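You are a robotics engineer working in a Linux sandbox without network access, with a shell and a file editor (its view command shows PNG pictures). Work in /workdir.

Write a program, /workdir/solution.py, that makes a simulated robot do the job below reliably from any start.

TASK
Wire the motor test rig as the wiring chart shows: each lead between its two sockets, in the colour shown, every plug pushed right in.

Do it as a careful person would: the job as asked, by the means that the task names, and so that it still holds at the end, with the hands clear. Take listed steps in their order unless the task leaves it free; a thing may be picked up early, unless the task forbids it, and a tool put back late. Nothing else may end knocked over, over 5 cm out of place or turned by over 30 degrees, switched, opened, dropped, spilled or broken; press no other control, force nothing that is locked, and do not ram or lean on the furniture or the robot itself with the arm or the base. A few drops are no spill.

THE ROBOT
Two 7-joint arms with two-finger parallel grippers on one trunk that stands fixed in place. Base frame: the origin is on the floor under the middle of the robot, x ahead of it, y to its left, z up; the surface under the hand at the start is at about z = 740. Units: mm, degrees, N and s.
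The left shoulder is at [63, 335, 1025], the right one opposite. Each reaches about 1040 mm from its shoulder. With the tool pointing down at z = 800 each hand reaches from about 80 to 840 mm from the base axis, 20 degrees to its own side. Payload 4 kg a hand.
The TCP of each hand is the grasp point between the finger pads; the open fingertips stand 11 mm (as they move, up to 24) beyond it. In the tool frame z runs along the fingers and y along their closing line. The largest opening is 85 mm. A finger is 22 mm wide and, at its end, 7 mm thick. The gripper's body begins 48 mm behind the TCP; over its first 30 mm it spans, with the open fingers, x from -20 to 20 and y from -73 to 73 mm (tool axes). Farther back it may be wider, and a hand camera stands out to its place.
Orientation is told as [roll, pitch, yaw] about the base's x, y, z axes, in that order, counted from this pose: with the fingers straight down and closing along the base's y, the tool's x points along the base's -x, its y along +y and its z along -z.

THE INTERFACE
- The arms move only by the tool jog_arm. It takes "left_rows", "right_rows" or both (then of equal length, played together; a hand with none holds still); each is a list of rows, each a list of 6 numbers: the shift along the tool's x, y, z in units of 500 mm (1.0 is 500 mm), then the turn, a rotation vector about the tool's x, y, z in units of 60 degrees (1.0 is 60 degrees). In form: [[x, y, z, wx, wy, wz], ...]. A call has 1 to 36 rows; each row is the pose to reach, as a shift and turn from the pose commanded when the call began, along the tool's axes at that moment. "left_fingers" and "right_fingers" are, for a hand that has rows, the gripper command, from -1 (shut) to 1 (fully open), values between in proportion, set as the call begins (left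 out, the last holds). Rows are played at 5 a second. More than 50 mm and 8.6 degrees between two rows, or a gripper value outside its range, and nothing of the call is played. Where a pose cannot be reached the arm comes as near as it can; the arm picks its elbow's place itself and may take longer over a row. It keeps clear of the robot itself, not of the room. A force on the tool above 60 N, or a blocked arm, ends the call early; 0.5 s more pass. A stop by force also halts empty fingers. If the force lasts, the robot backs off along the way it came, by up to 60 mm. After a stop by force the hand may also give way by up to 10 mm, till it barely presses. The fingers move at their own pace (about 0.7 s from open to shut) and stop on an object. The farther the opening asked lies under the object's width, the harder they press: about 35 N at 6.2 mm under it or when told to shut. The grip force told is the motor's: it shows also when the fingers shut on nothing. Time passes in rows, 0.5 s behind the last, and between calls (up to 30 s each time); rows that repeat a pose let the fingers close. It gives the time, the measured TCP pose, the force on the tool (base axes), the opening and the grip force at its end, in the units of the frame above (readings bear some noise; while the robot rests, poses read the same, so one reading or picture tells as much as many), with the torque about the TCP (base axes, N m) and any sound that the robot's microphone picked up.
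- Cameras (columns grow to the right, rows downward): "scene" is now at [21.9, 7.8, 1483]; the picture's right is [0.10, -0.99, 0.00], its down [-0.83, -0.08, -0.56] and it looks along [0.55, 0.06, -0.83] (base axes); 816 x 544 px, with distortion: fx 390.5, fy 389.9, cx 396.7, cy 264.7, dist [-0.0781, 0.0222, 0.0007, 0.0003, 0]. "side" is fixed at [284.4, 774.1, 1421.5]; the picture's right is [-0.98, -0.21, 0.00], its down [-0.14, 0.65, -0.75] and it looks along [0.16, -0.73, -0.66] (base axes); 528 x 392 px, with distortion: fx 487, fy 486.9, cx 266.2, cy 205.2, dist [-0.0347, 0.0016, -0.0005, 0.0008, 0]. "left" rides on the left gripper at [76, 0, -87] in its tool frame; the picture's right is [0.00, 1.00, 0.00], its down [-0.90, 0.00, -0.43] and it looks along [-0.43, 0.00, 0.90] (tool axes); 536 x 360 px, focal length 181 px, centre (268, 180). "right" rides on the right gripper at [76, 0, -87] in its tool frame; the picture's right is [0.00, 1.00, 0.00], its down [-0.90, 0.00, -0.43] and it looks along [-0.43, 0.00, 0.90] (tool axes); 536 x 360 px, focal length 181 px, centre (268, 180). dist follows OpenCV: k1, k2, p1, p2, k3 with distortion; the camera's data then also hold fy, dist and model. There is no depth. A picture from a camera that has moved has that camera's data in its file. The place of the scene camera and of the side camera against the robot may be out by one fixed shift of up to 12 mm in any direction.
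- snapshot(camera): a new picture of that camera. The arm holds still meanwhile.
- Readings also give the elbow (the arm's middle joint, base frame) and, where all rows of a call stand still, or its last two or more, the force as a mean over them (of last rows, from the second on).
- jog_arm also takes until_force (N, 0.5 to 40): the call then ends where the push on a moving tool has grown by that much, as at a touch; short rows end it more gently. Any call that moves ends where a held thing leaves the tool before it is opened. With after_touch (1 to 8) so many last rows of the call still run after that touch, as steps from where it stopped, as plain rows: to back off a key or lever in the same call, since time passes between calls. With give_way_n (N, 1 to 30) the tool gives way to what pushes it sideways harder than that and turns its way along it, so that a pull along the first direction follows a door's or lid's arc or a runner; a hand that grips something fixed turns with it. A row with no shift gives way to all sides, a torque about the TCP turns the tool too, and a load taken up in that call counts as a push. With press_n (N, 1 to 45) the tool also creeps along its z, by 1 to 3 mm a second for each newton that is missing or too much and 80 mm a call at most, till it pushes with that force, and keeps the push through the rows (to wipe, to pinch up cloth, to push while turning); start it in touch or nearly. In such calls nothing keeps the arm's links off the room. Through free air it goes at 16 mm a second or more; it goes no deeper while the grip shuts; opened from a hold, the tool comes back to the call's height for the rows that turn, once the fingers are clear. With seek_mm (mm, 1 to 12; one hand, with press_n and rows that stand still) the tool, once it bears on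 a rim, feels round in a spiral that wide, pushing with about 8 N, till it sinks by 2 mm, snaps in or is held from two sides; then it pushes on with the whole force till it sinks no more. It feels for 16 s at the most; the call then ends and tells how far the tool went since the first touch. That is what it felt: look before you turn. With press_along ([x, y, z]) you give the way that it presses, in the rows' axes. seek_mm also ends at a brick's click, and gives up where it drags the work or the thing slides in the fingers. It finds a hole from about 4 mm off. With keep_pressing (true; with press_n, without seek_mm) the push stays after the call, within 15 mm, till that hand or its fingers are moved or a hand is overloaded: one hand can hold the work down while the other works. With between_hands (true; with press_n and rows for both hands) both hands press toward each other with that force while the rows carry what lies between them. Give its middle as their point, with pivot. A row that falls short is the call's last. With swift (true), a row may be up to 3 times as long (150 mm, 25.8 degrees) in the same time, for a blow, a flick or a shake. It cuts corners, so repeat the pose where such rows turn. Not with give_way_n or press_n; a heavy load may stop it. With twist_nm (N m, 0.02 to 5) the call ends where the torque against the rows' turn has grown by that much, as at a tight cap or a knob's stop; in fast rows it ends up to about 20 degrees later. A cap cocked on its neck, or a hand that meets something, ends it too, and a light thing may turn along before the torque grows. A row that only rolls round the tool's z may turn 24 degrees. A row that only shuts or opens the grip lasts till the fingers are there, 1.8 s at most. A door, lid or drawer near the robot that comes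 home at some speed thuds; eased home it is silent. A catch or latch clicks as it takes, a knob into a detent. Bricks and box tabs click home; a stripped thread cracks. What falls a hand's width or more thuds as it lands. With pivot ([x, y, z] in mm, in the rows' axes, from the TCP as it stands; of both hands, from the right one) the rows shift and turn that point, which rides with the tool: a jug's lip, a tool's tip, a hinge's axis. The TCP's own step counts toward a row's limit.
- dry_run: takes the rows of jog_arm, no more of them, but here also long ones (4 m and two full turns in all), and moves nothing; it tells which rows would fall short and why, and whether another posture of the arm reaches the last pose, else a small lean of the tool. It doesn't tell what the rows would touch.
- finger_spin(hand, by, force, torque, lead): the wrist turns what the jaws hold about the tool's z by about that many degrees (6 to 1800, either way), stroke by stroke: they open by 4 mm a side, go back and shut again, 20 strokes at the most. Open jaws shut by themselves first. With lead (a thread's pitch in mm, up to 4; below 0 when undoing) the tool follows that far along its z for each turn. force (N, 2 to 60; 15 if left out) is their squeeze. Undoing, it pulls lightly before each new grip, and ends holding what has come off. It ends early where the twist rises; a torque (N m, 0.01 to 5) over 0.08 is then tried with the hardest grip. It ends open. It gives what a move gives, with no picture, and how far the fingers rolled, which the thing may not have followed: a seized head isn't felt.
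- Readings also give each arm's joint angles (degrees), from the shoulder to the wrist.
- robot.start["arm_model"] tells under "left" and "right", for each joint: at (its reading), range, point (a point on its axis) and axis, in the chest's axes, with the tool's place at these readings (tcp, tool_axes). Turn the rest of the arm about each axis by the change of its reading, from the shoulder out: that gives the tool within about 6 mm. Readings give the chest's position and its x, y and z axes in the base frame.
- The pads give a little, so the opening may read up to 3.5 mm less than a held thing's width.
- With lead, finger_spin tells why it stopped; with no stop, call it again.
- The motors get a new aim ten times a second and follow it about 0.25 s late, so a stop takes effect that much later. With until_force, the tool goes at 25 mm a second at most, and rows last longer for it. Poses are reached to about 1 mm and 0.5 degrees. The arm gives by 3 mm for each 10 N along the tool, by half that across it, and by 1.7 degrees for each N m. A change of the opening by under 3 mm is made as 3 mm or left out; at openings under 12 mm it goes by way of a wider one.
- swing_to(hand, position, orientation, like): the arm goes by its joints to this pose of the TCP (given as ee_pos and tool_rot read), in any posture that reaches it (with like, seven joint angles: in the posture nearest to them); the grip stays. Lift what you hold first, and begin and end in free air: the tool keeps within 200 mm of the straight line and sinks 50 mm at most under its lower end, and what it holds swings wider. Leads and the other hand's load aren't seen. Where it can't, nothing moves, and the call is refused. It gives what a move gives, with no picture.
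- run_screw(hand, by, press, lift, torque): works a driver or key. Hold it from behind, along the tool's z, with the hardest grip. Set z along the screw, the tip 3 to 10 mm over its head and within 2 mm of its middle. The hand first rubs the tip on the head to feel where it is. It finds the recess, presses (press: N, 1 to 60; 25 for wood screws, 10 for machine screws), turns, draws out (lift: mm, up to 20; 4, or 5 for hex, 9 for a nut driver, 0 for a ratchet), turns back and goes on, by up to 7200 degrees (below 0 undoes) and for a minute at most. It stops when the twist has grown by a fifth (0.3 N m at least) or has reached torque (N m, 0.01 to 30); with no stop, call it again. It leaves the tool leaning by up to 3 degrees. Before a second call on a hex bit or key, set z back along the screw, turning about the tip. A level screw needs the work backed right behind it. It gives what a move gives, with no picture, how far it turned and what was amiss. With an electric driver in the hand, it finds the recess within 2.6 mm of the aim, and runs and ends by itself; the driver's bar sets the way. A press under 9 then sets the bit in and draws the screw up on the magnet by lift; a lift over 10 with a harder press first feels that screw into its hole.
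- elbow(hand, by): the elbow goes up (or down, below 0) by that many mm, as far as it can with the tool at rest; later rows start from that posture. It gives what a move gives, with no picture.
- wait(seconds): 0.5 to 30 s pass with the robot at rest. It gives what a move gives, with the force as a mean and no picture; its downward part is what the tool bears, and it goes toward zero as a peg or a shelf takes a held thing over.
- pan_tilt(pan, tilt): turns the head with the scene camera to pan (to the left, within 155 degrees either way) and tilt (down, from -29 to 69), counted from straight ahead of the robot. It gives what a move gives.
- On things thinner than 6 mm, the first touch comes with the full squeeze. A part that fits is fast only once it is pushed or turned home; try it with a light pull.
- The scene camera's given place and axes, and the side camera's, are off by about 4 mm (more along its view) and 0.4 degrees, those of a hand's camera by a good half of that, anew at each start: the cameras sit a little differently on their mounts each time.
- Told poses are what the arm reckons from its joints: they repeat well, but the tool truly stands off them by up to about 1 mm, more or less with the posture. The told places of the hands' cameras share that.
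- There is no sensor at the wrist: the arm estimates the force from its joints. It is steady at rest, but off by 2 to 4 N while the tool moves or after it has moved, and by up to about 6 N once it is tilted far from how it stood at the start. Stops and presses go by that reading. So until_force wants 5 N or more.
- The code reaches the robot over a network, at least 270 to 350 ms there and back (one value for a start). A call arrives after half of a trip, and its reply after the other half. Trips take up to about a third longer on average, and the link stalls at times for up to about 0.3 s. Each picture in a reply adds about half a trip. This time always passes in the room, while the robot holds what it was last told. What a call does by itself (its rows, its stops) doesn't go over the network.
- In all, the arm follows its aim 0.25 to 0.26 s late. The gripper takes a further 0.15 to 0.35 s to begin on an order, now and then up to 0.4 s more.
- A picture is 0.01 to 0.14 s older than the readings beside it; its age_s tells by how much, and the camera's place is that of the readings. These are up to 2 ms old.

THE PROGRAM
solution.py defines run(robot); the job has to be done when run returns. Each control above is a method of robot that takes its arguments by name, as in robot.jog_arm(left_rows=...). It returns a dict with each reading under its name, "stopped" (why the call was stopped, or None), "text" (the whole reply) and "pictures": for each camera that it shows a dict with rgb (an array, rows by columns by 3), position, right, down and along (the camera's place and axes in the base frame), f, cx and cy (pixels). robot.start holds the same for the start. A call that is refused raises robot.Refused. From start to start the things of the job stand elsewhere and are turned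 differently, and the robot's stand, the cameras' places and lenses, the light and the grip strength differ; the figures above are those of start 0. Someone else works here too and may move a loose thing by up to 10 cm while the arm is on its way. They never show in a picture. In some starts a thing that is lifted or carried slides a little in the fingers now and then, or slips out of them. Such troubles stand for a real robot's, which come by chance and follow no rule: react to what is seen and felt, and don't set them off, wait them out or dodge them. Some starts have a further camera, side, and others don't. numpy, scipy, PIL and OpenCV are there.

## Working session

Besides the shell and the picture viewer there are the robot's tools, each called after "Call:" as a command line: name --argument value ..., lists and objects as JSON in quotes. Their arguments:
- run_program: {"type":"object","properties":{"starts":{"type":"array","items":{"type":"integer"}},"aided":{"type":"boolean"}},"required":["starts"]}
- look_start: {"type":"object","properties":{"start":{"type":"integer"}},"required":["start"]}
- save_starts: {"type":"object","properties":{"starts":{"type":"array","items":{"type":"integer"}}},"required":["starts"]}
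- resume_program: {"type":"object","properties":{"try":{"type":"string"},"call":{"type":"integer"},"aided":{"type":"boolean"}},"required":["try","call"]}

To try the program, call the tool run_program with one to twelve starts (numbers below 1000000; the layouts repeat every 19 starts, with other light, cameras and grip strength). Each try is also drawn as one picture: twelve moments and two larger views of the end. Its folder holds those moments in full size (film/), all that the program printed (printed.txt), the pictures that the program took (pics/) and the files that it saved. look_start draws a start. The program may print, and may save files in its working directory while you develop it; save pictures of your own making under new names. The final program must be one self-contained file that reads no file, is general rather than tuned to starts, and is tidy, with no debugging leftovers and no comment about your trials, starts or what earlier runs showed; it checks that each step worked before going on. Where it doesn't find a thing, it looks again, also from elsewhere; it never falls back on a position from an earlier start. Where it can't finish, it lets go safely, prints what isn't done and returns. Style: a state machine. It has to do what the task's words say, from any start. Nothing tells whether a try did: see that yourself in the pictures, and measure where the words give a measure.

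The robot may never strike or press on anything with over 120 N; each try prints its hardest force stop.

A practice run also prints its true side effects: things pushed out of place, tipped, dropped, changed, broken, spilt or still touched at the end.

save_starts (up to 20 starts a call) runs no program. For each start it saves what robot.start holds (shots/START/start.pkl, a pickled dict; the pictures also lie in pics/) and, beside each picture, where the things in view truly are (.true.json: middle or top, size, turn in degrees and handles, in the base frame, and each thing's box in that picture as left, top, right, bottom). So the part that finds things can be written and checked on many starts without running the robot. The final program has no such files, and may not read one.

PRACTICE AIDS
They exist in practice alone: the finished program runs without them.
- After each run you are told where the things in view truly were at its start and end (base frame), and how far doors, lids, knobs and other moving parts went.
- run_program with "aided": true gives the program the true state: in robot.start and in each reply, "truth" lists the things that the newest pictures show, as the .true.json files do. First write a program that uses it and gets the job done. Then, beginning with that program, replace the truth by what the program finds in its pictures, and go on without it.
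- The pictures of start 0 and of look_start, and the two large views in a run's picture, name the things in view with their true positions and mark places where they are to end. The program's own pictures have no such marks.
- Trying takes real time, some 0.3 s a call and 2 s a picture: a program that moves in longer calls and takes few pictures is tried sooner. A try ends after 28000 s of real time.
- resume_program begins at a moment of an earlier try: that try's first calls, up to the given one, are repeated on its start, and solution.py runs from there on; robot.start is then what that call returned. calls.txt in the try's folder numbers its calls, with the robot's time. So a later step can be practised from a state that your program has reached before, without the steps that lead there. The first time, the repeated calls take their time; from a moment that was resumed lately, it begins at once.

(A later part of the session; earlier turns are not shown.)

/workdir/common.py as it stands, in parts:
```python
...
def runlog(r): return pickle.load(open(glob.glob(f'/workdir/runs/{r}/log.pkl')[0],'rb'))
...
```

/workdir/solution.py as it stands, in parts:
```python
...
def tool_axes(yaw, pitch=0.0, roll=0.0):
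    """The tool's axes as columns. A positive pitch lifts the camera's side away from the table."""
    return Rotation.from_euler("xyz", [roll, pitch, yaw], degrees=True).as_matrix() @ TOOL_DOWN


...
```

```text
truly, at the end (base frame, mm): yellow lead middle [471.0, 322.0, 759.0]; yellow plug middle [450.0, 224.0, 783.0], turned 114.0 degrees; yellow plug middle [502.0, 223.0, 783.0], turned 72.0 degrees; blue lead middle [454.0, 280.0, 769.0]; blue plug middle [449.0, 180.0, 783.0], turned 113.0 degrees; blue plug middle [501.0, 179.0, 783.0], turned 114.0 degrees; black lead middle [515.0, 287.0, 770.0]; black plug middle [549.0, 178.0, 783.0], turned 114.0 degrees; black plug middle [594.0, 222.0, 783.0], turned 114.0 degrees; red lead middle [575.0, 250.0, 783.0]; red plug middle [593.0, 178.0, 783.0], turned 114.0 degrees; red plug middle [592.0, 128.0, 783.0], turned 113.0 degrees; yellow lead middle [421.0, -37.0, 765.0]; yellow plug middle [447.0, 24.0, 783.0], turned -117.0 degrees; yellow plug middle [499.0, 67.0, 783.0], turned -110.0 degrees; blue lead middle [391.0, -54.0, 760.0]
_along': [-0.0017453283658983086, 1.0842021724855044e-19, 0.9999984769132875], 'seek_mm': 4} the right tool went since the first touch: [0.3, -1.1, -14.4] | heard: snap | stopped in row 2 (right hand): it sank and bears again, or is held from two sides; the com
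RESULT V+ True [  1.    -1.17 -17.1 ] [-1.51  0.3  17.1 ]
  #207 370.4 r [548.0, 64.5, 806.7] [0.0, 0.0, -60.7] F [0.0, 0.3, 1.9] o 26.9 j7 76 {'right_fingers': -0.3647058823529412} 
  #208 371.7 r [548.2, 64.8, 857.2] [0.0, 0.0, -60.7] F [-0.5, 0.1, -0.5] o 26.9 j7 76  
===== right 7 red OUT
  #209 374.3 r [663.3, -84.7, 836.8] [-0.1, 0.1, -60.2] F [-0.4, 0.3, 0.3] o 26.9 j7 94 {'right_fingers': -0.3647058823529412} 
  #210 snapshot {'camera': 'right'} 
plug [655.78 -70.6  755.67] [0.16 0.39 0.  ] 0.83 cord 230.0
plan 0.0 -75 -61 0
  #211 376.8 r [655.9, -70.9, 792.3] [0.0, 0.1, -75.1] F [-0.9, -1.2, 1.8] o 26.9 j7 78  
  #212 378.3 r [655.8, -71.0, 792.2] [0.0, 0.1, -75.1] F [-1.3, -1.3, 2.0] o 12.9 j7 78 {'right_fingers': -1.0} 
tip [ 0.3   0.09 51.53]
  #213 381.9 r [590.1, 82.4, 867.8] [-0.1, 0.0, -60.8] F [0.6, 0.0, -0.8] o 12.9 j7 79  
  #214 snapshot {'camera': 'right'} 
board 2 True [-0.03  0.14  0.15  0.02]
  #215 384.1 r [589.8, 83.2, 826.9] [-0.2, 0.1, -60.7] F [-0.5, 0.6, 0.7] o 12.9 j7 78  
  #216 snapshot {'camera': 'right'} 
board 2 [0.27 0.12 0.48 0.09]
err [ 0.45  0.39 -2.22]
  #217 386.9 r [591.2, 83.3, 822.5] [-0.1, 0.1, -60.7] F [0.6, 0.5, 2.5] o 12.9 j7 78 {'until_force': 6} stopped in row 6 (right hand): the force on the tool changed by as much as was asked; the 
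touch [ 0.95 -0.29 -2.18]
  #218 391.7 r [592.0, 82.4, 807.6] [-0.2, -0.1, -60.7] F [-0.1, 0.6, 0.8] o 12.9 j7 78 {'press_n': 24, 'press_along': [-0.0017453283658983086, 0.0017453257076118658, 0.999996953828895], 'seek_mm': 4} the right tool went since the first touch: [0.7, -1.0, -14.6] | heard: snap | stopped in row 2 (right hand): it sank and bears again, or is held from two sides; the com
RESULT OUT True [  1.75  -1.19 -17.08] [-1.87  1.01 17.08]
  #219 393.2 r [592.0, 82.5, 807.7] [-0.2, -0.1, -60.7] F [-0.9, 0.6, 0.6] o 26.9 j7 78 {'right_fingers': -0.3647058823529412} 
  #220 394.4 r [592.7, 82.5, 857.5] [-0.2, -0.1, -60.7] F [0.0, 1.1, 0.0] o 26.9 j7 79  
  #221 396.7 r [499.4, -50.9, 904.1] [-0.1, -0.1, -90.0] F [-0.1, 1.1, -0.1] o 26.9 j7 56  
  #222 snapshot {'camera': 'right'} 
  #223 401.6 r [350.0, -479.0, 1030.9] [-0.3, -0.1, -80.3] F [0.4, 1.4, 1.1] o 26.9 j7 128  
  #224 snapshot {'camera': 'scene'}

start 9: the program ran to its end; ended at 622 s after 308 calls; force stops 0; side effects: none; picture: runs/006_start9/film.png
truly, at the start (base frame, mm): yellow lead middle [396.0, 333.0, 748.0]; yellow plug middle [376.0, 230.0, 766.0], turned 90.0 degrees; yellow plug middle [416.0, 230.0, 766.0], turned 90.0 degrees; blue lead middle [476.0, 333.0, 748.0]; blue plug middle [456.0, 230.0, 766.0], turned 90.0 degrees; blue plug middle [496.0, 230.0, 766.0], turned 90.0 degrees; black lead middle [556.0, 333.0, 748.0]; black plug middle [536.0, 230.0, 766.0], turned 90.0 degrees; black plug middle [576.0, 230.0, 766.0], turned 90.0 degrees; red lead middle [636.0, 333.0, 748.0]; red plug middle [616.0, 230.0, 766.0], turned 90.0 degrees; red plug middle [656.0, 230.0, 766.0], turned 90.0 degrees; yellow lead middle [396.0, -222.0, 748.0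]; yellow plug middle [376.0, -120.0, 766.0], turned -90.0 degrees; yellow plug middle [416.0, -120.0, 766.0], turned -90.0 degrees; blue lead middle [476.0, -223.0, 748.0]
truly, at the end (base frame, mm): yellow lead middle [440.0, 239.0, 762.0]; yellow plug middle [455.0, 143.0, 782.0], turned 116.0 degrees; yellow plug middle [518.0, 153.0, 781.0], turned 116.0 degrees; blue lead middle [481.0, 213.0, 763.0]; blue plug middle [461.0, 89.0, 781.0], turned 85.0 degrees; blue plug middle [616.0, 195.0, 747.0], turned 179.0 degrees; black lead middle [517.0, 205.0, 774.0]; black plug middle [555.0, 99.0, 783.0], turned 117.0 degrees; black plug middle [599.0, 143.0, 783.0], turned 113.0 degrees; red lead middle [575.0, 170.0, 782.0]; red plug middle [599.0, 99.0, 783.0], turned 116.0 degrees; red plug middle [599.0, 49.0, 783.0], turned 116.0 degrees; yellow lead middle [446.0, -127.0, 776.0]; yellow plug middle [455.0, -57.0, 783.0], turned -133.0 degrees; yellow plug middle [507.0, -13.0, 787.0], turned -130.0 degrees; blue lead middle [440.0, -122.0, 767.0]
0.64  1.28 41.59]
  #287 578.4 r [598.1, 3.5, 848.4] [-0.5, 0.3, -59.9] F [0.5, 1.0, 0.6] o 12.9 j7 78  
  #288 snapshot {'camera': 'right'} 
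board 4 True [ 0.01  0.43  0.01 -0.01]
  #289 580.8 r [597.5, 4.3, 814.2] [-0.5, 0.4, -59.8] F [-2.4, -3.4, 10.6] o 12.9 j7 78  
  #290 snapshot {'camera': 'right'} 
board 1 [ 0.01  0.43  0.01 -0.01]
err [2.41 0.63 1.51]
  #291 583.0 r [599.4, 4.3, 814.1] [-0.5, 0.4, -59.8] F [0.7, 0.0, 1.8] o 12.9 j7 78 {'until_force': 6} stopped in row 4 (right hand): the force on the tool changed by as much as was asked; the 
touch [-0.51 -0.63 -1.61]
  #292 598.7 r [605.1, -1.2, 810.5] [-3.8, 1.6, -60.3] F [-0.2, -1.7, 1.1] o 12.9 j7 80 {'press_n': 24, 'press_along': [-0.0069812602979615525, 0.008726322838859492, 0.999937554697474], 'seek_mm': 4} the right tool went since the first touch: [5.8, -5.5, -3.7] | stopped in row 2 (right hand): it sank and bears again, or is held from two sides; the com
RESULT OUT False [ 5.19 -6.13 -5.21] [-8.04  1.8   4.88]
  #293 snapshot {'camera': 'right'} 
  #294 600.5 r [605.2, -1.3, 810.2] [-3.8, 1.7, -60.3] F [-5.8, -3.7, 19.6] o 12.9 j7 80 {'press_n': 27, 'press_along': [-0.027921638723568887, 0.06624806120301713, 0.997412440506851]} 
AGAIN OUT False [ 5.29 -6.23 -5.51]
  #295 snapshot {'camera': 'right'} 
  #296 603.8 r [605.0, -1.3, 810.3] [-3.9, 1.4, -60.3] F [1.0, 0.1, 0.3] o 26.9 j7 80 {'right_fingers': -0.3647058823529412} 
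  #297 605.1 r [604.6, -1.1, 847.4] [-3.8, 1.4, -60.3] F [1.1, -0.4, -0.6] o 26.9 j7 81  
  #298 snapshot {'camera': 'right'} 
  #299 607.3 r [599.5, 6.1, 836.3] [-3.9, 1.4, -60.3] F [1.2, -0.1, 0.5] o 0.0 j7 80 {'right_fingers': -1.0} 
  #300 608.5 r [599.5, 6.1, 836.4] [-3.9, 1.4, -60.3] F [1.3, 0.1, 0.8] o 0.0 j7 80 {'right_fingers': -1.0} 
  #301 611.0 r [599.3, 6.0, 813.0] [-3.9, 1.4, -60.3] F [1.0, 0.7, 1.1] o 0.0 j7 79 {'until_force': 6} 
top touch [  0.17   0.45 -15.63]
  #302 612.2 r [602.9, 6.6, 811.1] [-3.0, 1.4, -60.4] F [2.3, 0.0, 11.7] o 0.0 j7 79 {'press_n': 28, 'press_along': [-0.02966624408511076, 0.06624473061339012, 0.9973622960729176]} 
TOP OUT False [  3.77   1.05 -17.53]
  #303 613.5 r [596.7, 4.6, 853.8] [-3.7, 1.6, -60.3] F [0.3, -0.5, 1.3] o 0.0 j7 80  
  #304 snapshot {'camera': 'right'} 
  #305 616.6 r [505.6, -132.6, 896.8] [-0.7, -0.1, -90.2] F [0.6, 0.5, 0.2] o 0.0 j7 56  
  #306 snapshot {'camera': 'right'} 
  #307 621.0 r [349.1, -480.8, 1025.4] [-0.7, -0.1, -80.2] F [-0.2, 0.5, 1.7] o 0.0 j7 126  
  #308 snapshot {'camera': 'scene'}

start 10: the program ran to its end; ended at 681 s after 358 calls; force stops 0; side effects: none; picture: runs/006_start10/film.png
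truly, at the start (base frame, mm): yellow lead middle [496.0, 283.0, 748.0]; yellow plug middle [476.0, 180.0, 766.0], turned 90.0 degrees; yellow plug middle [516.0, 180.0, 766.0], turned 90.0 degrees; blue lead middle [576.0, 283.0, 748.0]; blue plug middle [556.0, 180.0, 766.0], turned 90.0 degrees; blue plug middle [596.0, 180.0, 766.0], turned 90.0 degrees; black lead middle [656.0, 283.0, 748.0]; black plug middle [636.0, 180.0, 766.0], turned 90.0 degrees; black plug middle [676.0, 180.0, 766.0], turned 90.0 degrees; red lead middle [736.0, 283.0, 748.0]; red plug middle [716.0, 180.0, 766.0], turned 90.0 degrees; red plug middle [756.0, 180.0, 766.0], turned 90.0 degrees; yellow lead middle [496.0, -272.0, 748.0]; yellow plug middle [476.0, -170.0, 766.0], turned -90.0 degrees; yellow plug middle [516.0, -170.0, 766.0], turned -90.0 degrees; blue lead middle [576.0, -273.0, 748.0]
truly, at the end (base frame, mm): yellow lead middle [591.0, 192.0, 763.0]; yellow plug middle [598.0, 89.0, 781.0], turned 98.0 degrees; yellow plug middle [630.0, 100.0, 788.0], turned 80.0 degrees; blue lead middle [589.0, 152.0, 779.0]; blue plug middle [598.0, 46.0, 780.0], turned 96.0 degrees; blue plug middle [632.0, 58.0, 780.0], turned 97.0 degrees; black lead middle [643.0, 169.0, 779.0]; black plug middle [679.0, 65.0, 781.0], turned 127.0 degrees; black plug middle [713.0, 100.0, 781.0], turned 119.0 degrees; red lead middle [738.0, 121.0, 784.0]; red plug middle [719.0, 51.0, 783.0], turned 79.0 degrees; red plug middle [716.0, 1.0, 783.0], turned 101.0 degrees; yellow lead middle [544.0, -168.0, 765.0]; yellow plug middle [566.0, -97.0, 789.0], turned -128.0 degrees; yellow plug middle [602.0, -64.0, 780.0], turned -108.0 degrees; blue lead middle [550.0, -171.0, 765.0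]
9.0, -15.2] F [-0.9, -0.7, -0.9] o 12.9 j7 128  
  #340 snapshot {'camera': 'right'} 
board 4 [-0.05  0.72  0.34 -0.02]
err [ 0.05 -0.09 -3.77]
  #341 653.1 r [711.8, -40.6, 822.2] [-0.2, -9.0, -15.2] F [-0.9, -1.2, -0.4] o 12.9 j7 127 {'until_force': 6} stopped in row 6 (right hand): the force on the tool changed by as much as was asked; the 
touch [-0.15  0.19 -2.03]
  #342 660.6 r [716.2, -44.2, 815.7] [0.6, -9.0, -15.3] F [-1.5, 0.0, -0.4] o 12.9 j7 128 {'press_n': 24, 'press_along': [0.15643446504023087, 0.003447675703898395, 0.9876823232597705], 'seek_mm': 4} the right tool went since the first touch: [4.5, -3.4, -6.4] | stopped in row 2 (right hand): it sank and bears again, or is held from two sides; the com
RESULT OUT False [ 4.25 -3.41 -8.53] [-3.6  -2.27  9.18]
  #343 snapshot {'camera': 'right'} 
  #344 662.3 r [716.2, -44.1, 815.7] [0.6, -9.0, -15.4] F [-7.4, -2.8, 14.3] o 12.9 j7 128 {'press_n': 27, 'press_along': [0.15643446504023087, -0.010342859076845325, 0.9876341850167466]} 
AGAIN OUT False [ 4.25 -3.31 -8.53]
  #345 snapshot {'camera': 'right'} 
  #346 664.6 r [716.2, -44.1, 815.7] [0.6, -9.0, -15.3] F [-1.2, 0.0, -0.5] o 26.9 j7 128 {'right_fingers': -0.3647058823529412} 
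  #347 666.6 r [716.4, -43.9, 853.1] [0.6, -9.0, -15.3] F [-1.7, -0.6, -0.6] o 26.9 j7 129  
  #348 snapshot {'camera': 'right'} 
  #349 668.5 r [710.9, -41.9, 835.3] [0.4, -8.9, -15.3] F [-2.4, -2.7, -0.5] o 12.9 j7 128 {'right_fingers': -1.0} 
  #350 669.5 r [710.9, -41.9, 835.3] [0.3, -8.9, -15.3] F [-2.6, -3.3, -0.4] o 12.9 j7 128 {'right_fingers': -1.0} 
  #351 671.2 r [711.9, -40.6, 834.9] [0.8, -9.1, -15.3] F [0.0, -0.6, -0.6] o 12.9 j7 128 {'until_force': 6} stopped in row 4 (right hand): the force on the tool changed by as much as was asked; the 
top touch [1.18 0.04 6.06]
  #352 672.4 r [711.5, -41.0, 832.9] [0.8, -9.3, -15.4] F [-4.5, -1.1, 10.3] o 12.9 j7 127 {'press_n': 28, 'press_along': [0.1581580672544835, -0.013786449639218165, 0.9873175576118716]} 
TOP OUT False [ 0.78 -0.36  4.06]
  #353 673.6 r [710.8, -40.8, 853.7] [0.6, -9.1, -15.3] F [-1.1, 0.4, -1.4] o 12.9 j7 128  
  #354 snapshot {'camera': 'right'} 
  #355 677.6 r [626.3, -175.8, 895.2] [-0.2, 0.0, -89.8] F [0.0, 0.0, -0.6] o 12.9 j7 69  
  #356 snapshot {'camera': 'right'} 
  #357 680.0 r [546.5, -263.5, 1000.6] [-0.1, 0.2, -86.8] F [-0.3, -0.6, -0.2] o 0.0 j7 80  stopped in row 7 (right hand): the held thing left the tool; the commanded pose is now the
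  #358 snapshot {'camera': 'scene'}

start 11: the program ran to its end; ended at 510 s after 281 calls; force stops 1, the hardest at 60 N; side effects: none; picture: runs/006_start11/film.png
truly, at the start (base frame, mm): yellow lead middle [496.0, 283.0, 748.0]; yellow plug middle [476.0, 180.0, 766.0], turned 90.0 degrees; yellow plug middle [516.0, 180.0, 766.0], turned 90.0 degrees; blue lead middle [576.0, 282.0, 748.0]; blue plug middle [556.0, 180.0, 766.0], turned 90.0 degrees; blue plug middle [596.0, 180.0, 766.0], turned 90.0 degrees; black lead middle [656.0, 283.0, 748.0]; black plug middle [636.0, 180.0, 766.0], turned 90.0 degrees; black plug middle [676.0, 180.0, 766.0], turned 90.0 degrees; red lead middle [736.0, 283.0, 748.0]; red plug middle [716.0, 180.0, 766.0], turned 90.0 degrees; red plug middle [756.0, 180.0, 766.0], turned 90.0 degrees; yellow lead middle [496.0, -273.0, 748.0]; yellow plug middle [476.0, -170.0, 766.0], turned -90.0 degrees; yellow plug middle [516.0, -170.0, 766.0], turned -90.0 degrees; blue lead middle [576.0, -273.0, 748.0]
truly, at the end (base frame, mm): yellow lead middle [524.0, 203.0, 760.0]; yellow plug middle [533.0, 111.0, 781.0], turned 109.0 degrees; yellow plug middle [579.0, 104.0, 783.0], turned 96.0 degrees; blue lead middle [533.0, 165.0, 767.0]; blue plug middle [523.0, 66.0, 783.0], turned 109.0 degrees; blue plug middle [574.0, 61.0, 783.0], turned 116.0 degrees; black lead middle [600.0, 168.0, 768.0]; black plug middle [622.0, 56.0, 783.0], turned 111.0 degrees; black plug middle [670.0, 95.0, 783.0], turned 107.0 degrees; red lead middle [653.0, 125.0, 783.0]; red plug middle [666.0, 51.0, 783.0], turned 111.0 degrees; red plug middle [661.0, 2.0, 783.0], turned 111.0 degrees; yellow lead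 middle [519.0, -163.0, 769.0]; yellow plug middle [507.0, -89.0, 783.0], turned -126.0 degrees; yellow plug middle [563.0, -51.0, 783.0], turned -119.0 degrees; blue lead middle [499.0, -160.0, 765.0]
, -42.4, 810.2] [-0.9, -7.9, -15.8] F [0.2, 1.8, 1.3] o 12.8 j7 118 {'press_n': 24, 'press_along': [0.1547103862994681, 0.0034486235036321686, 0.9879538467797975], 'seek_mm': 4} the right tool went since the first touch: [0.9, 1.0, -8.1] | stops so far: 1, the hardest at 60 N | stopped in row 2 (right hand): it sank and bears again, or is held from two sides; the com
RESULT OUT False [  0.21  -0.71 -10.89] [ 1.11 -0.46 10.85]
  #266 snapshot {'camera': 'right'} 
  #267 490.8 r [655.8, -42.3, 810.2] [-1.0, -8.0, -15.8] F [-6.5, -2.6, 18.1] o 12.8 j7 118 {'press_n': 27, 'press_along': [0.13744454603714662, 0.0155582464394453, 0.9903872665439373]} stops so far: 1, the hardest at 60 N
AGAIN OUT False [  0.11  -0.61 -10.89]
  #268 snapshot {'camera': 'right'} 
  #269 493.3 r [656.4, -41.1, 811.6] [-0.8, -8.0, -15.8] F [-0.5, 1.1, 3.0] o 28.0 j7 118 {'right_fingers': -0.3647058823529412} stops so far: 1, the hardest at 60 N
  #270 494.5 r [655.9, -42.8, 847.2] [-0.9, -7.9, -15.8] F [-0.6, 0.6, 0.1] o 27.5 j7 119  stops so far: 1, the hardest at 60 N
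  #271 snapshot {'camera': 'right'} 
  #272 496.5 r [653.4, -40.8, 836.2] [-0.9, -8.0, -15.8] F [0.5, 0.0, 2.8] o 0.0 j7 118 {'right_fingers': -1.0} stops so far: 1, the hardest at 60 N
  #273 497.5 r [653.3, -40.8, 836.2] [-0.9, -7.9, -15.8] F [0.5, -0.2, 3.0] o 0.0 j7 118 {'right_fingers': -1.0} stops so far: 1, the hardest at 60 N
  #274 499.1 r [653.6, -40.8, 835.8] [-0.9, -7.9, -15.8] F [0.5, -0.9, 1.4] o 0.0 j7 118 {'until_force': 6} stops so far: 1, the hardest at 60 N | stopped in row 4 (right hand): the force on the tool changed by as much as was asked; the 
top touch [0.64 0.46 7.55]
  #275 500.4 r [654.3, -40.4, 835.3] [-0.6, -8.3, -15.9] F [-3.5, -2.1, 13.9] o 0.0 j7 118 {'press_n': 28, 'press_along': [0.13744454603714662, 0.0155582464394453, 0.9903872665439373]} stops so far: 1, the hardest at 60 N
TOP OUT False [1.34 0.86 7.05]
  #276 501.6 r [652.1, -42.3, 852.1] [-0.9, -8.0, -15.8] F [-0.5, -0.7, -0.4] o 0.0 j7 119  stops so far: 1, the hardest at 60 N | stopped in row 1 (right hand): the held thing left the tool; the commanded pose is now the
  #277 snapshot {'camera': 'right'} 
  #278 505.3 r [569.2, -170.9, 905.0] [0.2, 0.2, -90.0] F [0.7, 0.5, -1.0] o 0.0 j7 63  stops so far: 1, the hardest at 60 N
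  #279 snapshot {'camera': 'right'} 
  #280 509.7 r [349.4, -480.1, 1030.0] [0.2, 0.0, -80.1] F [0.4, -1.0, -0.5] o 0.0 j7 127  stops so far: 1, the hardest at 60 N
  #281 snapshot {'camera': 'scene'}

start 12: the program ran to its end; ended at 630 s after 318 calls; force stops 0; side effects: none; picture: runs/006_start12/film.png
truly, at the start (base frame, mm): yellow lead middle [446.0, 283.0, 748.0]; yellow plug middle [426.0, 180.0, 766.0], turned 90.0 degrees; yellow plug middle [466.0, 180.0, 766.0], turned 90.0 degrees; blue lead middle [526.0, 282.0, 748.0]; blue plug middle [506.0, 180.0, 766.0], turned 90.0 degrees; blue plug middle [546.0, 180.0, 766.0], turned 90.0 degrees; black lead middle [606.0, 283.0, 748.0]; black plug middle [586.0, 180.0, 766.0], turned 90.0 degrees; black plug middle [626.0, 180.0, 766.0], turned 90.0 degrees; red lead middle [686.0, 283.0, 748.0]; red plug middle [666.0, 180.0, 766.0], turned 90.0 degrees; red plug middle [706.0, 180.0, 766.0], turned 90.0 degrees; yellow lead middle [446.0, -273.0, 748.0]; yellow plug middle [426.0, -170.0, 766.0], turned -90.0 degrees; yellow plug middle [466.0, -170.0, 766.0], turned -90.0 degrees; blue lead middle [526.0, -273.0, 748.0]
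truly, at the end (base frame, mm): yellow lead middle [509.0, 184.0, 770.0]; yellow plug middle [490.0, 82.0, 781.0], turned 72.0 degrees; yellow plug middle [570.0, 109.0, 781.0], turned 140.0 degrees; blue lead middle [484.0, 164.0, 770.0]; blue plug middle [466.0, 54.0, 781.0], turned 85.0 degrees; blue plug middle [549.0, 75.0, 781.0], turned 109.0 degrees; black lead middle [570.0, 178.0, 770.0]; black plug middle [597.0, 72.0, 781.0], turned 128.0 degrees; black plug middle [629.0, 106.0, 783.0], turned 114.0 degrees; red lead middle [638.0, 135.0, 775.0]; red plug middle [628.0, 62.0, 789.0], turned 113.0 degrees; red plug middle [628.0, 12.0, 783.0], turned 87.0 degrees; yellow lead middle [490.0, -169.0, 768.0]; yellow plug middle [484.0, -93.0, 783.0], turned -117.0 degrees; yellow plug middle [536.0, -49.0, 783.0], turned -114.0 degrees; blue lead middle [483.0, -165.0, 765.0]
, 0.0017453177327606357, 0.9999923845803576], 'seek_mm': 4} the right tool went since the first touch: [-0.6, -3.2, -15.1] | heard: snap | stopped in row 2 (right hand): it sank and bears again, or is held from two sides; the com
RESULT V+ True [ -0.09  -3.34 -15.67] [-2.72 -1.65 15.71]
  #301 600.9 r [585.5, -54.3, 806.1] [-0.4, -0.5, -60.3] F [-0.5, -0.8, 1.3] o 26.8 j7 77 {'right_fingers': -0.3647058823529412} 
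  #302 602.1 r [585.8, -54.1, 856.4] [-0.3, -0.4, -60.3] F [-0.4, 0.4, -0.2] o 26.8 j7 78  
===== right 7 red OUT
  #303 604.7 r [714.5, -183.6, 838.2] [0.0, -0.4, -59.8] F [0.2, -0.4, 1.5] o 26.8 j7 98 {'right_fingers': -0.3647058823529412} 
  #304 snapshot {'camera': 'right'} 
plug [ 706.97 -170.05  756.45] [ 0.39  0.91 -0.  ] 0.84 cord 220.0
plan 0.0 -85 -60 0
  #305 607.3 r [707.4, -169.4, 792.6] [0.0, -0.1, -85.1] F [-1.8, 0.8, 0.1] o 26.8 j7 72  
  #306 608.8 r [705.9, -169.5, 793.1] [-0.3, -0.2, -85.0] F [-1.2, 0.6, 1.2] o 12.7 j7 72 {'right_fingers': -1.0} 
tip [-0.46  1.29 51.64]
  #307 612.2 r [627.3, -30.9, 869.1] [0.2, -0.4, -60.2] F [0.0, -0.7, -1.0] o 12.7 j7 81  
  #308 snapshot {'camera': 'right'} 
board 3 True [ 0.17 -0.27 -0.63 -0.03]
  #309 614.3 r [627.5, -31.5, 828.0] [0.1, -0.3, -60.2] F [-0.9, 0.4, 0.9] o 12.7 j7 80  
  #310 snapshot {'camera': 'right'} 
board 3 [ 0.17 -0.22 -0.    0.01]
err [-0.34  0.11 -2.91]
  #311 617.0 r [627.1, -31.9, 820.1] [0.1, -0.3, -60.2] F [-0.1, -0.4, 3.3] o 12.7 j7 80 {'until_force': 6} stopped in row 6 (right hand): the force on the tool changed by as much as was asked; the 
touch [-0.06 -0.51 -4.99]
  #312 620.5 r [627.2, -31.9, 808.7] [0.0, -0.3, -60.3] F [0.7, -0.6, 1.7] o 12.7 j7 80 {'press_n': 24, 'press_along': [0.005235963831419579, -0.0017453044413689102, 0.9999847691815926], 'seek_mm': 4} the right tool went since the first touch: [-0.1, -0.2, -10.8] | heard: snap | stopped in row 2 (right hand): it sank and bears again, or is held from two sides; the com
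RESULT OUT True [  0.04  -0.51 -16.39] [-0.37 -0.22 16.39]
  #313 621.9 r [627.2, -32.0, 808.7] [-0.1, -0.3, -60.3] F [0.3, -0.4, 2.1] o 26.8 j7 80 {'right_fingers': -0.3647058823529412} 
  #314 623.1 r [627.6, -31.7, 858.5] [0.0, -0.2, -60.2] F [-0.9, 0.5, -0.5] o 26.8 j7 81  
  #315 625.4 r [538.8, -169.6, 904.7] [0.3, -0.1, -90.1] F [-1.9, 1.2, -1.3] o 26.8 j7 60  
  #316 snapshot {'camera': 'right'} 
  #317 629.6 r [350.1, -479.7, 1030.5] [0.2, -0.2, -79.9] F [0.6, 1.0, -0.1] o 26.8 j7 126  
  #318 snapshot {'camera': 'scene'}

start 13: the program crashed; ended at 27 s after 11 calls; force stops 0; side effects: none; picture: runs/006_start13/film.png
truly, at the start (base frame, mm): yellow lead middle [446.0, 183.0, 748.0]; yellow plug middle [426.0, 80.0, 766.0], turned 90.0 degrees; yellow plug middle [466.0, 80.0, 766.0], turned 90.0 degrees; blue lead middle [526.0, 183.0, 748.0]; blue plug middle [506.0, 80.0, 766.0], turned 90.0 degrees; blue plug middle [546.0, 80.0, 766.0], turned 90.0 degrees; black lead middle [606.0, 183.0, 748.0]; black plug middle [586.0, 80.0, 766.0], turned 90.0 degrees; black plug middle [626.0, 80.0, 766.0], turned 90.0 degrees; red lead middle [686.0, 183.0, 748.0]; red plug middle [666.0, 80.0, 766.0], turned 90.0 degrees; red plug middle [706.0, 80.0, 766.0], turned 90.0 degrees; yellow lead middle [446.0, -372.0, 748.0]; yellow plug middle [426.0, -270.0, 766.0], turned -90.0 degrees; yellow plug middle [466.0, -270.0, 766.0], turned -90.0 degrees; blue lead middle [526.0, -373.0, 748.0]
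truly, at the end (base frame, mm): yellow lead middle [446.0, 183.0, 748.0]; yellow plug middle [426.0, 80.0, 766.0], turned 90.0 degrees; yellow plug middle [466.0, 80.0, 766.0], turned 90.0 degrees; blue lead middle [526.0, 183.0, 748.0]; blue plug middle [506.0, 80.0, 766.0], turned 90.0 degrees; blue plug middle [546.0, 80.0, 766.0], turned 90.0 degrees; black lead middle [606.0, 183.0, 748.0]; black plug middle [586.0, 80.0, 766.0], turned 90.0 degrees; black plug middle [626.0, 80.0, 766.0], turned 90.0 degrees; red lead middle [686.0, 183.0, 748.0]; red plug middle [666.0, 80.0, 766.0], turned 90.0 degrees; red plug middle [706.0, 80.0, 766.0], turned 90.0 degrees; yellow lead middle [446.0, -372.0, 748.0]; yellow plug middle [426.0, -270.0, 766.0], turned -90.0 degrees; yellow plug middle [466.0, -270.0, 766.0], turned -90.0 degrees; blue lead middle [526.0, -373.0, 748.0]
  #1 3.5 l [350.0, 479.9, 1029.9] [-0.1, 0.3, 79.9] F [0.5, -1.0, 0.9] o 85.2 j7 129  
  #2 7.2 r [349.3, -479.8, 1030.1] [0.2, 0.1, -80.1] F [0.0, 2.9, 0.6] o 85.2 j7 107  
  #3 snapshot {'camera': 'scene'} 
None [814.87205799  33.73576078 740.        ] 4.0541216018429544
  #4 16.8 l [561.8, 77.7, 904.6] [-0.1, -0.2, 89.9] F [-1.1, 0.7, 0.0] o 85.2 j7 62  
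  #5 snapshot {'camera': 'left'} 
[420.  26. 775.   0.] 0
  #6 20.4 l [582.5, 23.7, 905.7] [0.1, -0.1, 30.0] F [-1.3, 0.6, 1.0] o 85.2 j7 111  
  #7 snapshot {'camera': 'left'} 
[ 550.7 -101.4  772.8   -0.8] 14
  #8 23.2 l [551.6, -66.7, 864.9] [0.2, 19.9, 45.0] F [-1.8, -0.2, 2.0] o 85.2 j7 101  
  #9 snapshot {'camera': 'left'} 
[ 550.  -101.   772.5   -0.9] 14
  #10 26.3 l [534.7, -30.2, 855.2] [19.8, 0.2, 70.1] F [-2.3, 0.1, 0.2] o 85.2 j7 72  
  #11 snapshot {'camera': 'left'} 
[ 549.  -100.   773.1   -0.9] 9
mount [ 0.9  -1.21 -1.67  0.27 -0.12 -0.03] [ 547.97 -102.43  774.07   -0.78]
[175.45564 153.74295 156.2259 ]
[[426.1  80.5 757.1]
 [466.3  80.5 757.1]
 [506.5  80.4 757.1]
 [546.7  80.3 757.1]
 [586.9  80.3 757.1]
 [627.   80.2 757.1]
 [667.2  80.1 757.1]
 [707.4  80.1 757.1]] ['yellow', 'blue', 'black', 'red'] [0.71 0.67 0.81 0.88 0.75 0.67 0.8  0.84]
Traceback (most recent call last):
  File "solution.py", line 664, in run
    try: _run(r)
         ~~~~^^^
  File "solution.py", line 604, in run
    w=[w for w in wires if w[0]==col and SOCKETS[w[1]][1]*sd>0][0]
                  ^^^^^
TypeError: 'NoneType' object is not iterable

start 14: the program ran to its end; ended at 573 s after 308 calls; force stops 0; side effects: none; picture: runs/006_start14/film.png
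truly, at the start (base frame, mm): yellow lead middle [446.0, 283.0, 748.0]; yellow plug middle [426.0, 180.0, 766.0], turned 90.0 degrees; yellow plug middle [466.0, 180.0, 766.0], turned 90.0 degrees; blue lead middle [526.0, 283.0, 748.0]; blue plug middle [506.0, 180.0, 766.0], turned 90.0 degrees; blue plug middle [546.0, 180.0, 766.0], turned 90.0 degrees; black lead middle [606.0, 283.0, 748.0]; black plug middle [586.0, 180.0, 766.0], turned 90.0 degrees; black plug middle [626.0, 180.0, 766.0], turned 90.0 degrees; red lead middle [686.0, 283.0, 748.0]; red plug middle [666.0, 180.0, 766.0], turned 90.0 degrees; red plug middle [706.0, 180.0, 766.0], turned 90.0 degrees; yellow lead middle [446.0, -272.0, 748.0]; yellow plug middle [426.0, -170.0, 766.0], turned -90.0 degrees; yellow plug middle [466.0, -170.0, 766.0], turned -90.0 degrees; blue lead middle [526.0, -273.0, 748.0]
truly, at the end (base frame, mm): yellow lead middle [443.0, 184.0, 760.0]; yellow plug middle [462.0, 95.0, 783.0], turned 116.0 degrees; yellow plug middle [514.0, 94.0, 789.0], turned 116.0 degrees; blue lead middle [467.0, 147.0, 774.0]; blue plug middle [503.0, 60.0, 781.0], turned 141.0 degrees; blue plug middle [513.0, 50.0, 788.0], turned 118.0 degrees; black lead middle [538.0, 155.0, 775.0]; black plug middle [561.0, 49.0, 788.0], turned 79.0 degrees; black plug middle [614.0, 103.0, 781.0], turned 128.0 degrees; red lead middle [620.0, 115.0, 776.0]; red plug middle [605.0, 48.0, 783.0], turned 97.0 degrees; red plug middle [604.0, -2.0, 783.0], turned 115.0 degrees; yellow lead middle [462.0, -181.0, 764.0]; yellow plug middle [457.0, -105.0, 783.0], turned -117.0 degrees; yellow plug middle [510.0, -62.0, 783.0], turned -106.0 degrees; blue lead middle [452.0, -179.0,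 763.0]
 
  #288 snapshot {'camera': 'right'} 
board 2 True [-0.    0.05  0.32 -0.01]
  #289 545.1 r [601.4, -46.4, 814.3] [-0.1, 0.3, -11.5] F [-1.2, -0.6, 7.8] o 12.8 j7 122  
  #290 snapshot {'camera': 'right'} 
board 1 [-0.    0.05  0.32 -0.01]
err [0.84 1.14 4.59]
  #291 548.1 r [601.4, -46.2, 815.9] [-0.3, 0.4, -11.5] F [-0.8, -3.0, 2.9] o 12.8 j7 122 {'until_force': 6} stopped in row 8 (right hand): the force on the tool changed by as much as was asked; the 
touch [-0.84 -0.94 -2.99]
  #292 551.5 r [602.5, -47.1, 809.1] [0.3, 1.3, -11.4] F [0.0, -0.4, 1.4] o 12.8 j7 123 {'press_n': 24, 'press_along': [-0.0069812602979615525, 0.00523583623467443, 0.9999619232868698], 'seek_mm': 4} the right tool went since the first touch: [0.9, -0.7, -6.3] | stopped in row 2 (right hand): it sank and bears again, or is held from two sides; the com
RESULT OUT False [ 0.26 -1.84 -9.79] [-0.84 -1.81  9.76]
  #293 snapshot {'camera': 'right'} 
  #294 553.2 r [602.5, -47.0, 809.1] [0.3, 1.2, -11.4] F [-6.4, -4.0, 20.2] o 12.8 j7 123 {'press_n': 27, 'press_along': [-0.022687333572781358, -0.005234616143142684, 0.999728905098373]} 
AGAIN OUT False [ 0.26 -1.74 -9.79]
  #295 snapshot {'camera': 'right'} 
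  #296 555.6 r [602.7, -46.2, 810.0] [0.3, 1.3, -11.4] F [-0.9, 1.9, 4.3] o 27.2 j7 123 {'right_fingers': -0.3647058823529412} 
  #297 556.9 r [602.3, -47.6, 847.5] [0.4, 1.2, -11.5] F [-0.7, 0.4, 2.1] o 26.9 j7 124  
  #298 snapshot {'camera': 'right'} 
  #299 559.0 r [602.2, -45.1, 836.0] [0.4, 1.2, -11.5] F [-0.7, 0.8, 2.8] o 0.0 j7 123 {'right_fingers': -1.0} 
  #300 560.1 r [602.3, -45.1, 836.3] [0.4, 1.2, -11.5] F [-0.6, 1.0, 2.8] o 0.0 j7 123 {'right_fingers': -1.0} 
  #301 561.6 r [602.3, -44.8, 835.0] [0.4, 1.2, -11.4] F [0.0, 1.9, 3.4] o 0.0 j7 123 {'until_force': 6} stopped in row 3 (right hand): the force on the tool changed by as much as was asked; the 
top touch [0.31 0.49 7.22]
  #302 562.8 r [603.4, -43.9, 834.6] [0.6, 0.8, -11.5] F [-3.2, -0.1, 19.5] o 0.0 j7 123 {'press_n': 28, 'press_along': [-0.02094241988335696, -0.006979729192211806, 0.9997563195248296]} 
TOP OUT False [1.41 1.39 6.82]
  #303 563.9 r [600.6, -46.7, 851.4] [0.4, 1.2, -11.5] F [-0.6, 0.5, 1.6] o 0.0 j7 124  
  #304 snapshot {'camera': 'right'} 
  #305 568.1 r [511.8, -182.3, 893.2] [-0.3, 0.1, -89.8] F [1.0, 1.9, 1.4] o 0.0 j7 61  
  #306 snapshot {'camera': 'right'} 
  #307 572.2 r [350.2, -481.5, 1020.9] [-0.3, 0.2, -80.0] F [0.3, -0.7, 1.2] o 0.0 j7 126  
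  #308 snapshot {'camera': 'scene'}
```

```bash
cd /workdir; cat > an1.py <<'EOF'
import sys,re
from common import *
from solution import tool_axes
def plugs(rep): return [t for t in rep.get('truth',[]) if t['name'].endswith('plug')]
for r in sys.argv[1:]:
    L=runlog(r); txt=open(f'runs/{r}/printed.txt').read()
    print('##',r)
    for blk in txt.split('===== ')[1:]:
        head=blk.split('\n')[0]; h=head.split()[0]
        ids=[int(x) for x in re.findall(r'#(\d+) snapshot',blk)]
        res=re.search(r'RESULT .* (True|False) (\[.*?\])',blk)
        out=[]
        for i in ids[1:3]:
            rep=L[i-1][2]; p=np.array(rep[h+'_ee_pos']); ro,pi,ya=rep[h+'_tool_rot']; R=tool_axes(ya,pi,ro)
            c=[(np.linalg.norm(np.array(t['centre'])-(p+28*R[:,2])),t) for t in plugs(L[i][2])]
            if not c: continue
            d,t=min(c,key=lambda x:x[0])
            if d<25: out.append('%s t%d'%((R.T@(np.array(t['centre'])-p)).round(0).astype(int),t['tilt']))
        tip=re.search(r'tip (\[.*?\])',blk)
        print(head[:1],head[5:].ljust(20),'tip',np.round(np.array(tip.group(1)[1:-1].split(),float),1) if tip else None,out,res.groups() if res else 'none')
EOF
python3 an1.py 006_start12 006_start14 006_start6 | sed 's/  */ /g'
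```

```text
## 006_start12
l 0 yellow MOTOR 1 + tip [ 0.2 0.2 51.3] ['[ 2 -1 27] t0', '[ 1 1 27] t0'] ('False', '[-2.61 2.14 -3.81]')
l 1 yellow A+ tip [ 1.4 -1.4 45.5] ['[ 2 0 21] t3', '[ 2 0 22] t3'] ('False', '[-4.61 -1.65 -4.76]')
l 2 blue MOTOR 1 - tip [-0.3 -0.1 51.1] ['[ 2 1 27] t0', '[ 2 1 28] t1'] ('False', '[-3.77 0.22 -4.06]')
l 3 blue A- tip [ 2.8 -2. 46.6] ['[ 4 0 22] t4', '[ 4 0 23] t5'] ('False', '[ 1.22 7.68 -6.16]')
l 4 black GND tip [ 1.8 -1.7 47.8] ['[ 1 0 24] t6', '[ 1 0 23] t6'] ('False', '[ 8.14 12.29 -9.73]')
l 5 black BATTERY - tip [ 3. -3.8 46.8] ['[ 1 0 23] t2', '[ 1 0 23] t2'] ('True', '[ -1.26 1. -16.35]')
l 6 red BATTERY + tip [ 0.3 0.3 51. ] ['[ 2 0 27] t1', '[ 1 0 27] t1'] ('False', '[ 1.32 5.84 -9.56]')
l 7 red IN tip [-1.1 -2.2 40.4] ['[-1 0 16] t1', '[-1 0 16] t0'] ('True', '[-1.000e-02 1.000e+00 -1.596e+01]')
r 0 yellow MOTOR 2 - tip [-1.6 -0.1 51.2] ['[ 0 1 27] t0', '[ 0 2 25] t0'] ('True', '[ -1.7 -3.23 -16.91]')
r 1 yellow B+ tip [ 0.6 0.1 51. ] ['[ 1 1 26] t0', '[ 2 1 27] t0'] ('True', '[ -0.63 -2.38 -16.39]')
r 2 blue MOTOR 2 + tip [-0.1 -0.3 50.8] [] ('False', '[-3.53 0.52 -9.08]')
r 3 blue B- tip [ 1.1 2.2 43.5] [] ('False', '[ 3.19 -5.6 -5.18]')
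r 4 green PWM tip [ 0.4 1.1 45.4] [] ('False', '[ 0.33 -1.25 -3.78]')
r 5 green SIG tip [-5.1 -5.3 46. ] [] ('False', '[ 1.16 -0.69 -7.25]')
r 6 red V+ tip [ 2.6 0.8 48.9] [] ('True', '[ -0.09 -3.34 -15.67]')
r 7 red OUT tip [-0.5 1.3 51.6] [] ('True', '[ 0.04 -0.51 -16.39]')
## 006_start14
l 0 yellow MOTOR 1 + tip [ 0. 0.3 51.4] ['[ 2 0 26] t0', '[ 2 0 26] t0'] ('True', '[ -1.03 3.77 -16.89]')
l 1 yellow A+ tip [ 0.3 0.4 51.2] ['[ 2 0 26] t2', '[ 1 0 27] t2'] ('False', '[ 0.88 3.77 -9.7 ]')
l 2 blue MOTOR 1 - tip [ 1. -1.2 43.2] ['[ 3 0 18] t6', '[ 2 -1 19] t7'] ('False', '[-4.38 0.24 -3.78]')
l 3 blue A- tip [ 0.1 -0.4 51. ] ['[ 3 0 27] t0', '[ 2 0 26] t0'] ('False', '[ 0.54 3.2 -11.89]')
l 4 black GND tip [ 1.2 -1.3 43. ] ['[ 3 -1 19] t3', '[ 3 0 19] t3'] ('False', '[ 0.78 2.62 -9.35]')
l 5 black BATTERY - tip [ 1.6 -2.3 44.2] ['[ 3 0 20] t8', '[ 3 0 20] t9'] ('False', '[-0.17 1.87 -3.81]')
l 6 red BATTERY + tip [ 0.4 -0.5 49.9] ['[ 3 0 26] t0', '[ 3 0 26] t0'] ('True', '[ 0.89 2.24 -16.52]')
l 7 red IN tip [ 0.2 -0.6 51.2] ['[ 2 0 26] t1', '[ 2 0 26] t1'] ('True', '[ 1.16 0.59 -16.44]')
r 0 yellow MOTOR 2 - tip [-0.2 -0. 53. ] ['[ 1 0 27] t0', '[ 0 0 27] t0'] ('True', '[ -1.48 -3.05 -16.31]')
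r 1 yellow B+ tip [ 0.5 0.9 51.6] ['[ 2 0 26] t1', '[ 1 0 25] t0'] ('True', '[ -0.4 -2.2 -16.52]')
r 2 blue MOTOR 2 + tip [ 0.5 0. 51.3] [] ('True', '[ -2.03 -3.11 -16.89]')
r 3 blue B- tip [ 0.3 1. 51.6] [] ('False', '[ -0.36 -5.5 -10.53]')
r 4 green PWM tip [ 2.8 1.4 43.9] [] ('False', '[-2.34 7.64 -5.16]')
r 5 green SIG tip [-0.3 2. 51. ] [] ('True', '[ -0.86 -0.12 -16.8 ]')
r 6 red V+ tip [ 0.8 0.7 51.4] [] ('False', '[ 1.01 -4.59 -10.53]')
r 7 red OUT tip [-0. 3. 45.6] [] ('False', '[ 0.26 -1.84 -9.79]')
## 006_start6
l 0 yellow MOTOR 1 + tip [-1. 0.3 51.1] ['[ 2 -1 26] t0', '[ 1 0 27] t0'] ('False', '[ 5.1 -3.75 -3.38]')
l 1 yellow A+ tip [ 0.1 -1.8 42.2] ['[ 3 0 18] t1', '[ 2 0 18] t1'] ('True', '[ -0.41 3.36 -16.09]')
l 2 blue MOTOR 1 - tip [-0. -0.1 50.6] ['[ 5 0 25] t1', '[ 3 0 26] t1'] ('True', '[ -1.4 3.13 -17.58]')
l 3 blue A- tip [ 0. -1.2 50.9] ['[ 1 0 27] t1', '[ 1 0 26] t1'] ('True', '[ -1.02 1.21 -16.65]')
l 4 black GND tip [ 0.6 -0.1 51.1] ['[ 3 0 27] t0', '[ 2 0 26] t0'] ('True', '[ -0.05 1.86 -16.51]')
l 5 black BATTERY - tip [-0. -0.8 50.3] ['[ 1 0 26] t0', '[ 1 0 26] t0'] ('True', '[ -0.15 1.12 -16.36]')
l 6 red BATTERY + tip [-0.1 0.3 50.7] ['[ 3 0 26] t0', '[ 2 0 26] t0'] ('True', '[ 1.68 2.48 -16.71]')
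l 7 red IN tip [ 4.2 0. 50.9] ['[ 4 0 26] t1', '[ 3 0 26] t1'] ('True', '[ 1.36 -0.06 -16.58]')
r 0 yellow MOTOR 2 - tip [-1.4 0.2 52.6] ['[-1 0 28] t0', '[-1 -1 29] t0'] ('True', '[ -1.37 -3.68 -16.99]')
r 1 yellow B+ tip [-0.6 0.1 51.1] ['[ 0 -1 27] t1', '[ 0 -1 27] t1'] ('True', '[ -1.47 -2.67 -16.87]')
r 2 blue MOTOR 2 + tip [-0. 0.3 51.6] [] ('False', '[ -2.65 -0.61 -11.81]')
r 3 blue B- tip [-1. 3. 40.3] [] ('False', '[-1.16 10.11 -2.37]')
r 4 green PWM tip [-0.2 0.8 50.6] [] ('False', '[ 1.36 -6.96 -7.59]')
r 5 green SIG tip [-0.2 2.3 40.6] [] ('True', '[ -0.23 -2.46 -16.57]')
r 6 red V+ tip [ 0.6 -0.1 51.1] [] ('True', '[ -0.21 -2.91 -16.49]')
r 7 red OUT tip [ 3.6 0.7 51.1] [] ('True', '[ 0.23 -1.29 -16.72]')
```

```bash
cd /workdir && cat > an2.py <<'EOF'
import sys,re
from common import *
from solution import tool_axes
np.set_printoptions(suppress=True,precision=1,linewidth=200)
def plugs(rep): return [t for t in rep.get('truth',[]) if t['name'].endswith('plug')]
def arr(s): return np.array(s.strip('[]').split(),float)
for r in sys.argv[1:]:
    L=runlog(r); txt=open(f'runs/{r}/printed.txt').read()
    rows={'left':[],'right':[]}
    for blk in txt.split('===== ')[1:]:
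        head=blk.split('\n')[0]; h=head.split()[0]
        ids=[int(x) for x in re.findall(r'#(\d+) snapshot',blk)]
        m=re.search(r'plug (\[.*?\])',blk); res=re.search(r'RESULT .* (True|False) (\[.*?\])',blk); tip=re.search(r'tip (\[.*?\])',blk)
        if not res or not tip or res.group(1)=='False' or abs(arr(tip.group(1))[2]-51.3)>1.5: continue
        foot=arr(m.group(1))
        def pose(i):
            rep=L[i][2]; ro,pi,ya=rep[h+'_tool_rot']; return np.array(rep[h+'_ee_pos']),tool_axes(ya,pi,ro)
        def near(i,p):
            c=[(np.linalg.norm(np.array(t['centre'])-p),t) for t in plugs(L[i][2])]
            if not c: return None
            d,t=min(c,key=lambda x:x[0]); return np.array(t['centre']) if d<20 else None
        p,R=pose(ids[0]-1); a=near(ids[0],foot+[0,0,8])
        k=ids[2] if r[2]!='5' else ids[3]
        p2,R2=pose(k-1); b=near(k,p2+27*R2[:,2])
        if a is None or b is None: continue
        p3,R3=pose(k+2)
        rows[h].append(np.r_[(R.T@(a-foot))[:2], (R2.T@(b-p2))[:2]-[arr(tip.group(1))[0],0], (R3.T@arr(res.group(2)))[:2]])
    for h,v in rows.items():
        if v: print(r,h,len(v),'true-est foot',np.mean(v,0)[:2],'inhand-est',np.mean(v,0)[2:4],'final-aim',np.mean(v,0)[4:],'sd',np.std(v,0), re.findall(r'mount (\[.*?\]) (\[.*?\])',txt)[h=='right'][1].split()[-2])
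EOF
python3 an2.py $(ls runs | grep -E '^00[56]' | grep -v start13)
```

```text
005_start0 left 4 true-est foot [ 0.7 -2.3] inhand-est [ 1.1 -0.8] final-aim [ 0.1 -0.6] sd [0.5 0.4 0.9 0.3 0.6 0.3] 774.29
005_start18 left 7 true-est foot [1.7 0.8] inhand-est [1.6 0.5] final-aim [-0.7  1.4] sd [0.5 0.7 0.6 0.3 1.1 0.7] -2.2
005_start18 right 2 true-est foot [0.2 0.7] inhand-est [ 0.3 -0.9] final-aim [0.3 1. ] sd [0.3 0.3 0.1 0.  0.3 0.2] 774.98
005_start2 left 2 true-est foot [ 0.6 -1.3] inhand-est [0.9 0.1] final-aim [ 0.2 -1.3] sd [0.  0.3 0.4 0.2 1.  0.2] 773.56
005_start5 left 7 true-est foot [ 0.9 -1.7] inhand-est [ 1.4 -0.6] final-aim [0.1 0.2] sd [0.6 0.2 0.4 0.2 1.  0.6] 773.36
005_start5 right 2 true-est foot [4.1 0. ] inhand-est [ 4.6 -0. ] final-aim [-1.6 -0.7] sd [0.2 0.2 0.1 0.4 0.7 0. ] 775.07
006_start11 left 6 true-est foot [0.5 0.1] inhand-est [0.1 0.1] final-aim [-0.8  0.8] sd [0.4 0.4 1.4 0.2 1.2 0.9] 775.07
006_start11 right 1 true-est foot [1.8 0.5] inhand-est [1.6 0.2] final-aim [-1.9 -2.9] sd [0. 0. 0. 0. 0. 0.] 773.72
006_start12 right 2 true-est foot [1.3 0.7] inhand-est [1.4 1.3] final-aim [-1.7 -2.4] sd [0.1 0.3 0.5 0.4 0.1 0.7] 7.7345e+02
006_start14 left 3 true-est foot [ 1.8 -0.6] inhand-est [ 1.8 -0.3] final-aim [-2.   0.9] sd [0.5 0.3 0.5 0.2 0.7 1.6] 774.03
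006_start14 right 1 true-est foot [ 1.1 -0.5] inhand-est [1.  0.3] final-aim [-1.7 -1.3] sd [0. 0. 0. 0. 0. 0.] 772.96
006_start2 right 2 true-est foot [ 0.3 -0.7] inhand-est [0.3 0.2] final-aim [-1.3 -2.2] sd [0.1 0.4 0.2 0.2 0.2 1. ] 773.63
006_start3 left 7 true-est foot [-0.  -1.3] inhand-est [-0.4  0.2] final-aim [-1.2 -0.6] sd [0.4 0.3 0.4 0.2 0.7 0.9] 774.43
006_start3 right 2 true-est foot [0.6 1.4] inhand-est [0.8 0.2] final-aim [-1.3  0.3] sd [0.3 0.4 0.3 0.1 0.2 0.2] 774.02
006_start4 left 1 true-est foot [-1.1 -1.9] inhand-est [-1.1  0.1] final-aim [-1.2  0.2] sd [0. 0. 0. 0. 0. 0.] 773.84
006_start4 right 2 true-est foot [1.1 1.5] inhand-est [0.4 0.3] final-aim [-1.1 -0.2] sd [0.4 0.3 0.5 0.1 0.3 0.1] -3.3
006_start6 left 6 true-est foot [ 1.7 -0.2] inhand-est [ 1.2 -0.1] final-aim [-1.3  0.9] sd [1.1 0.4 1.5 0.2 1.1 1.2] 773.93
006_start6 right 2 true-est foot [ 0.6 -1.3] inhand-est [ 0.3 -0.9] final-aim [-1.8 -2.9] sd [0.4 0.4 0.  0.2 0.4 0.2] 774.22
006_start7 left 4 true-est foot [-3.2  0.1] inhand-est [-3.  -0.1] final-aim [-1.3  0.8] sd [0.7 0.6 0.7 0.1 0.6 0.6] 772.7
006_start8 left 8 true-est foot [ 0.8 -1.5] inhand-est [ 0.7 -0.5] final-aim [-1.1 -0.7] sd [0.5 0.6 0.5 0.3 0.5 0.8] 774.06
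006_start8 right 2 true-est foot [0.5 1.7] inhand-est [0.3 0.2] final-aim [-1.1 -0.5] sd [0.3 0.5 0.1 0.2 0.3 0.1] 7.7267e+02
006_start9 left 5 true-est foot [1.5 0.3] inhand-est [1.1 0.2] final-aim [-1.9  1.3] sd [0.4 0.2 0.8 0.3 0.4 1.1] 7.7458e+02
```

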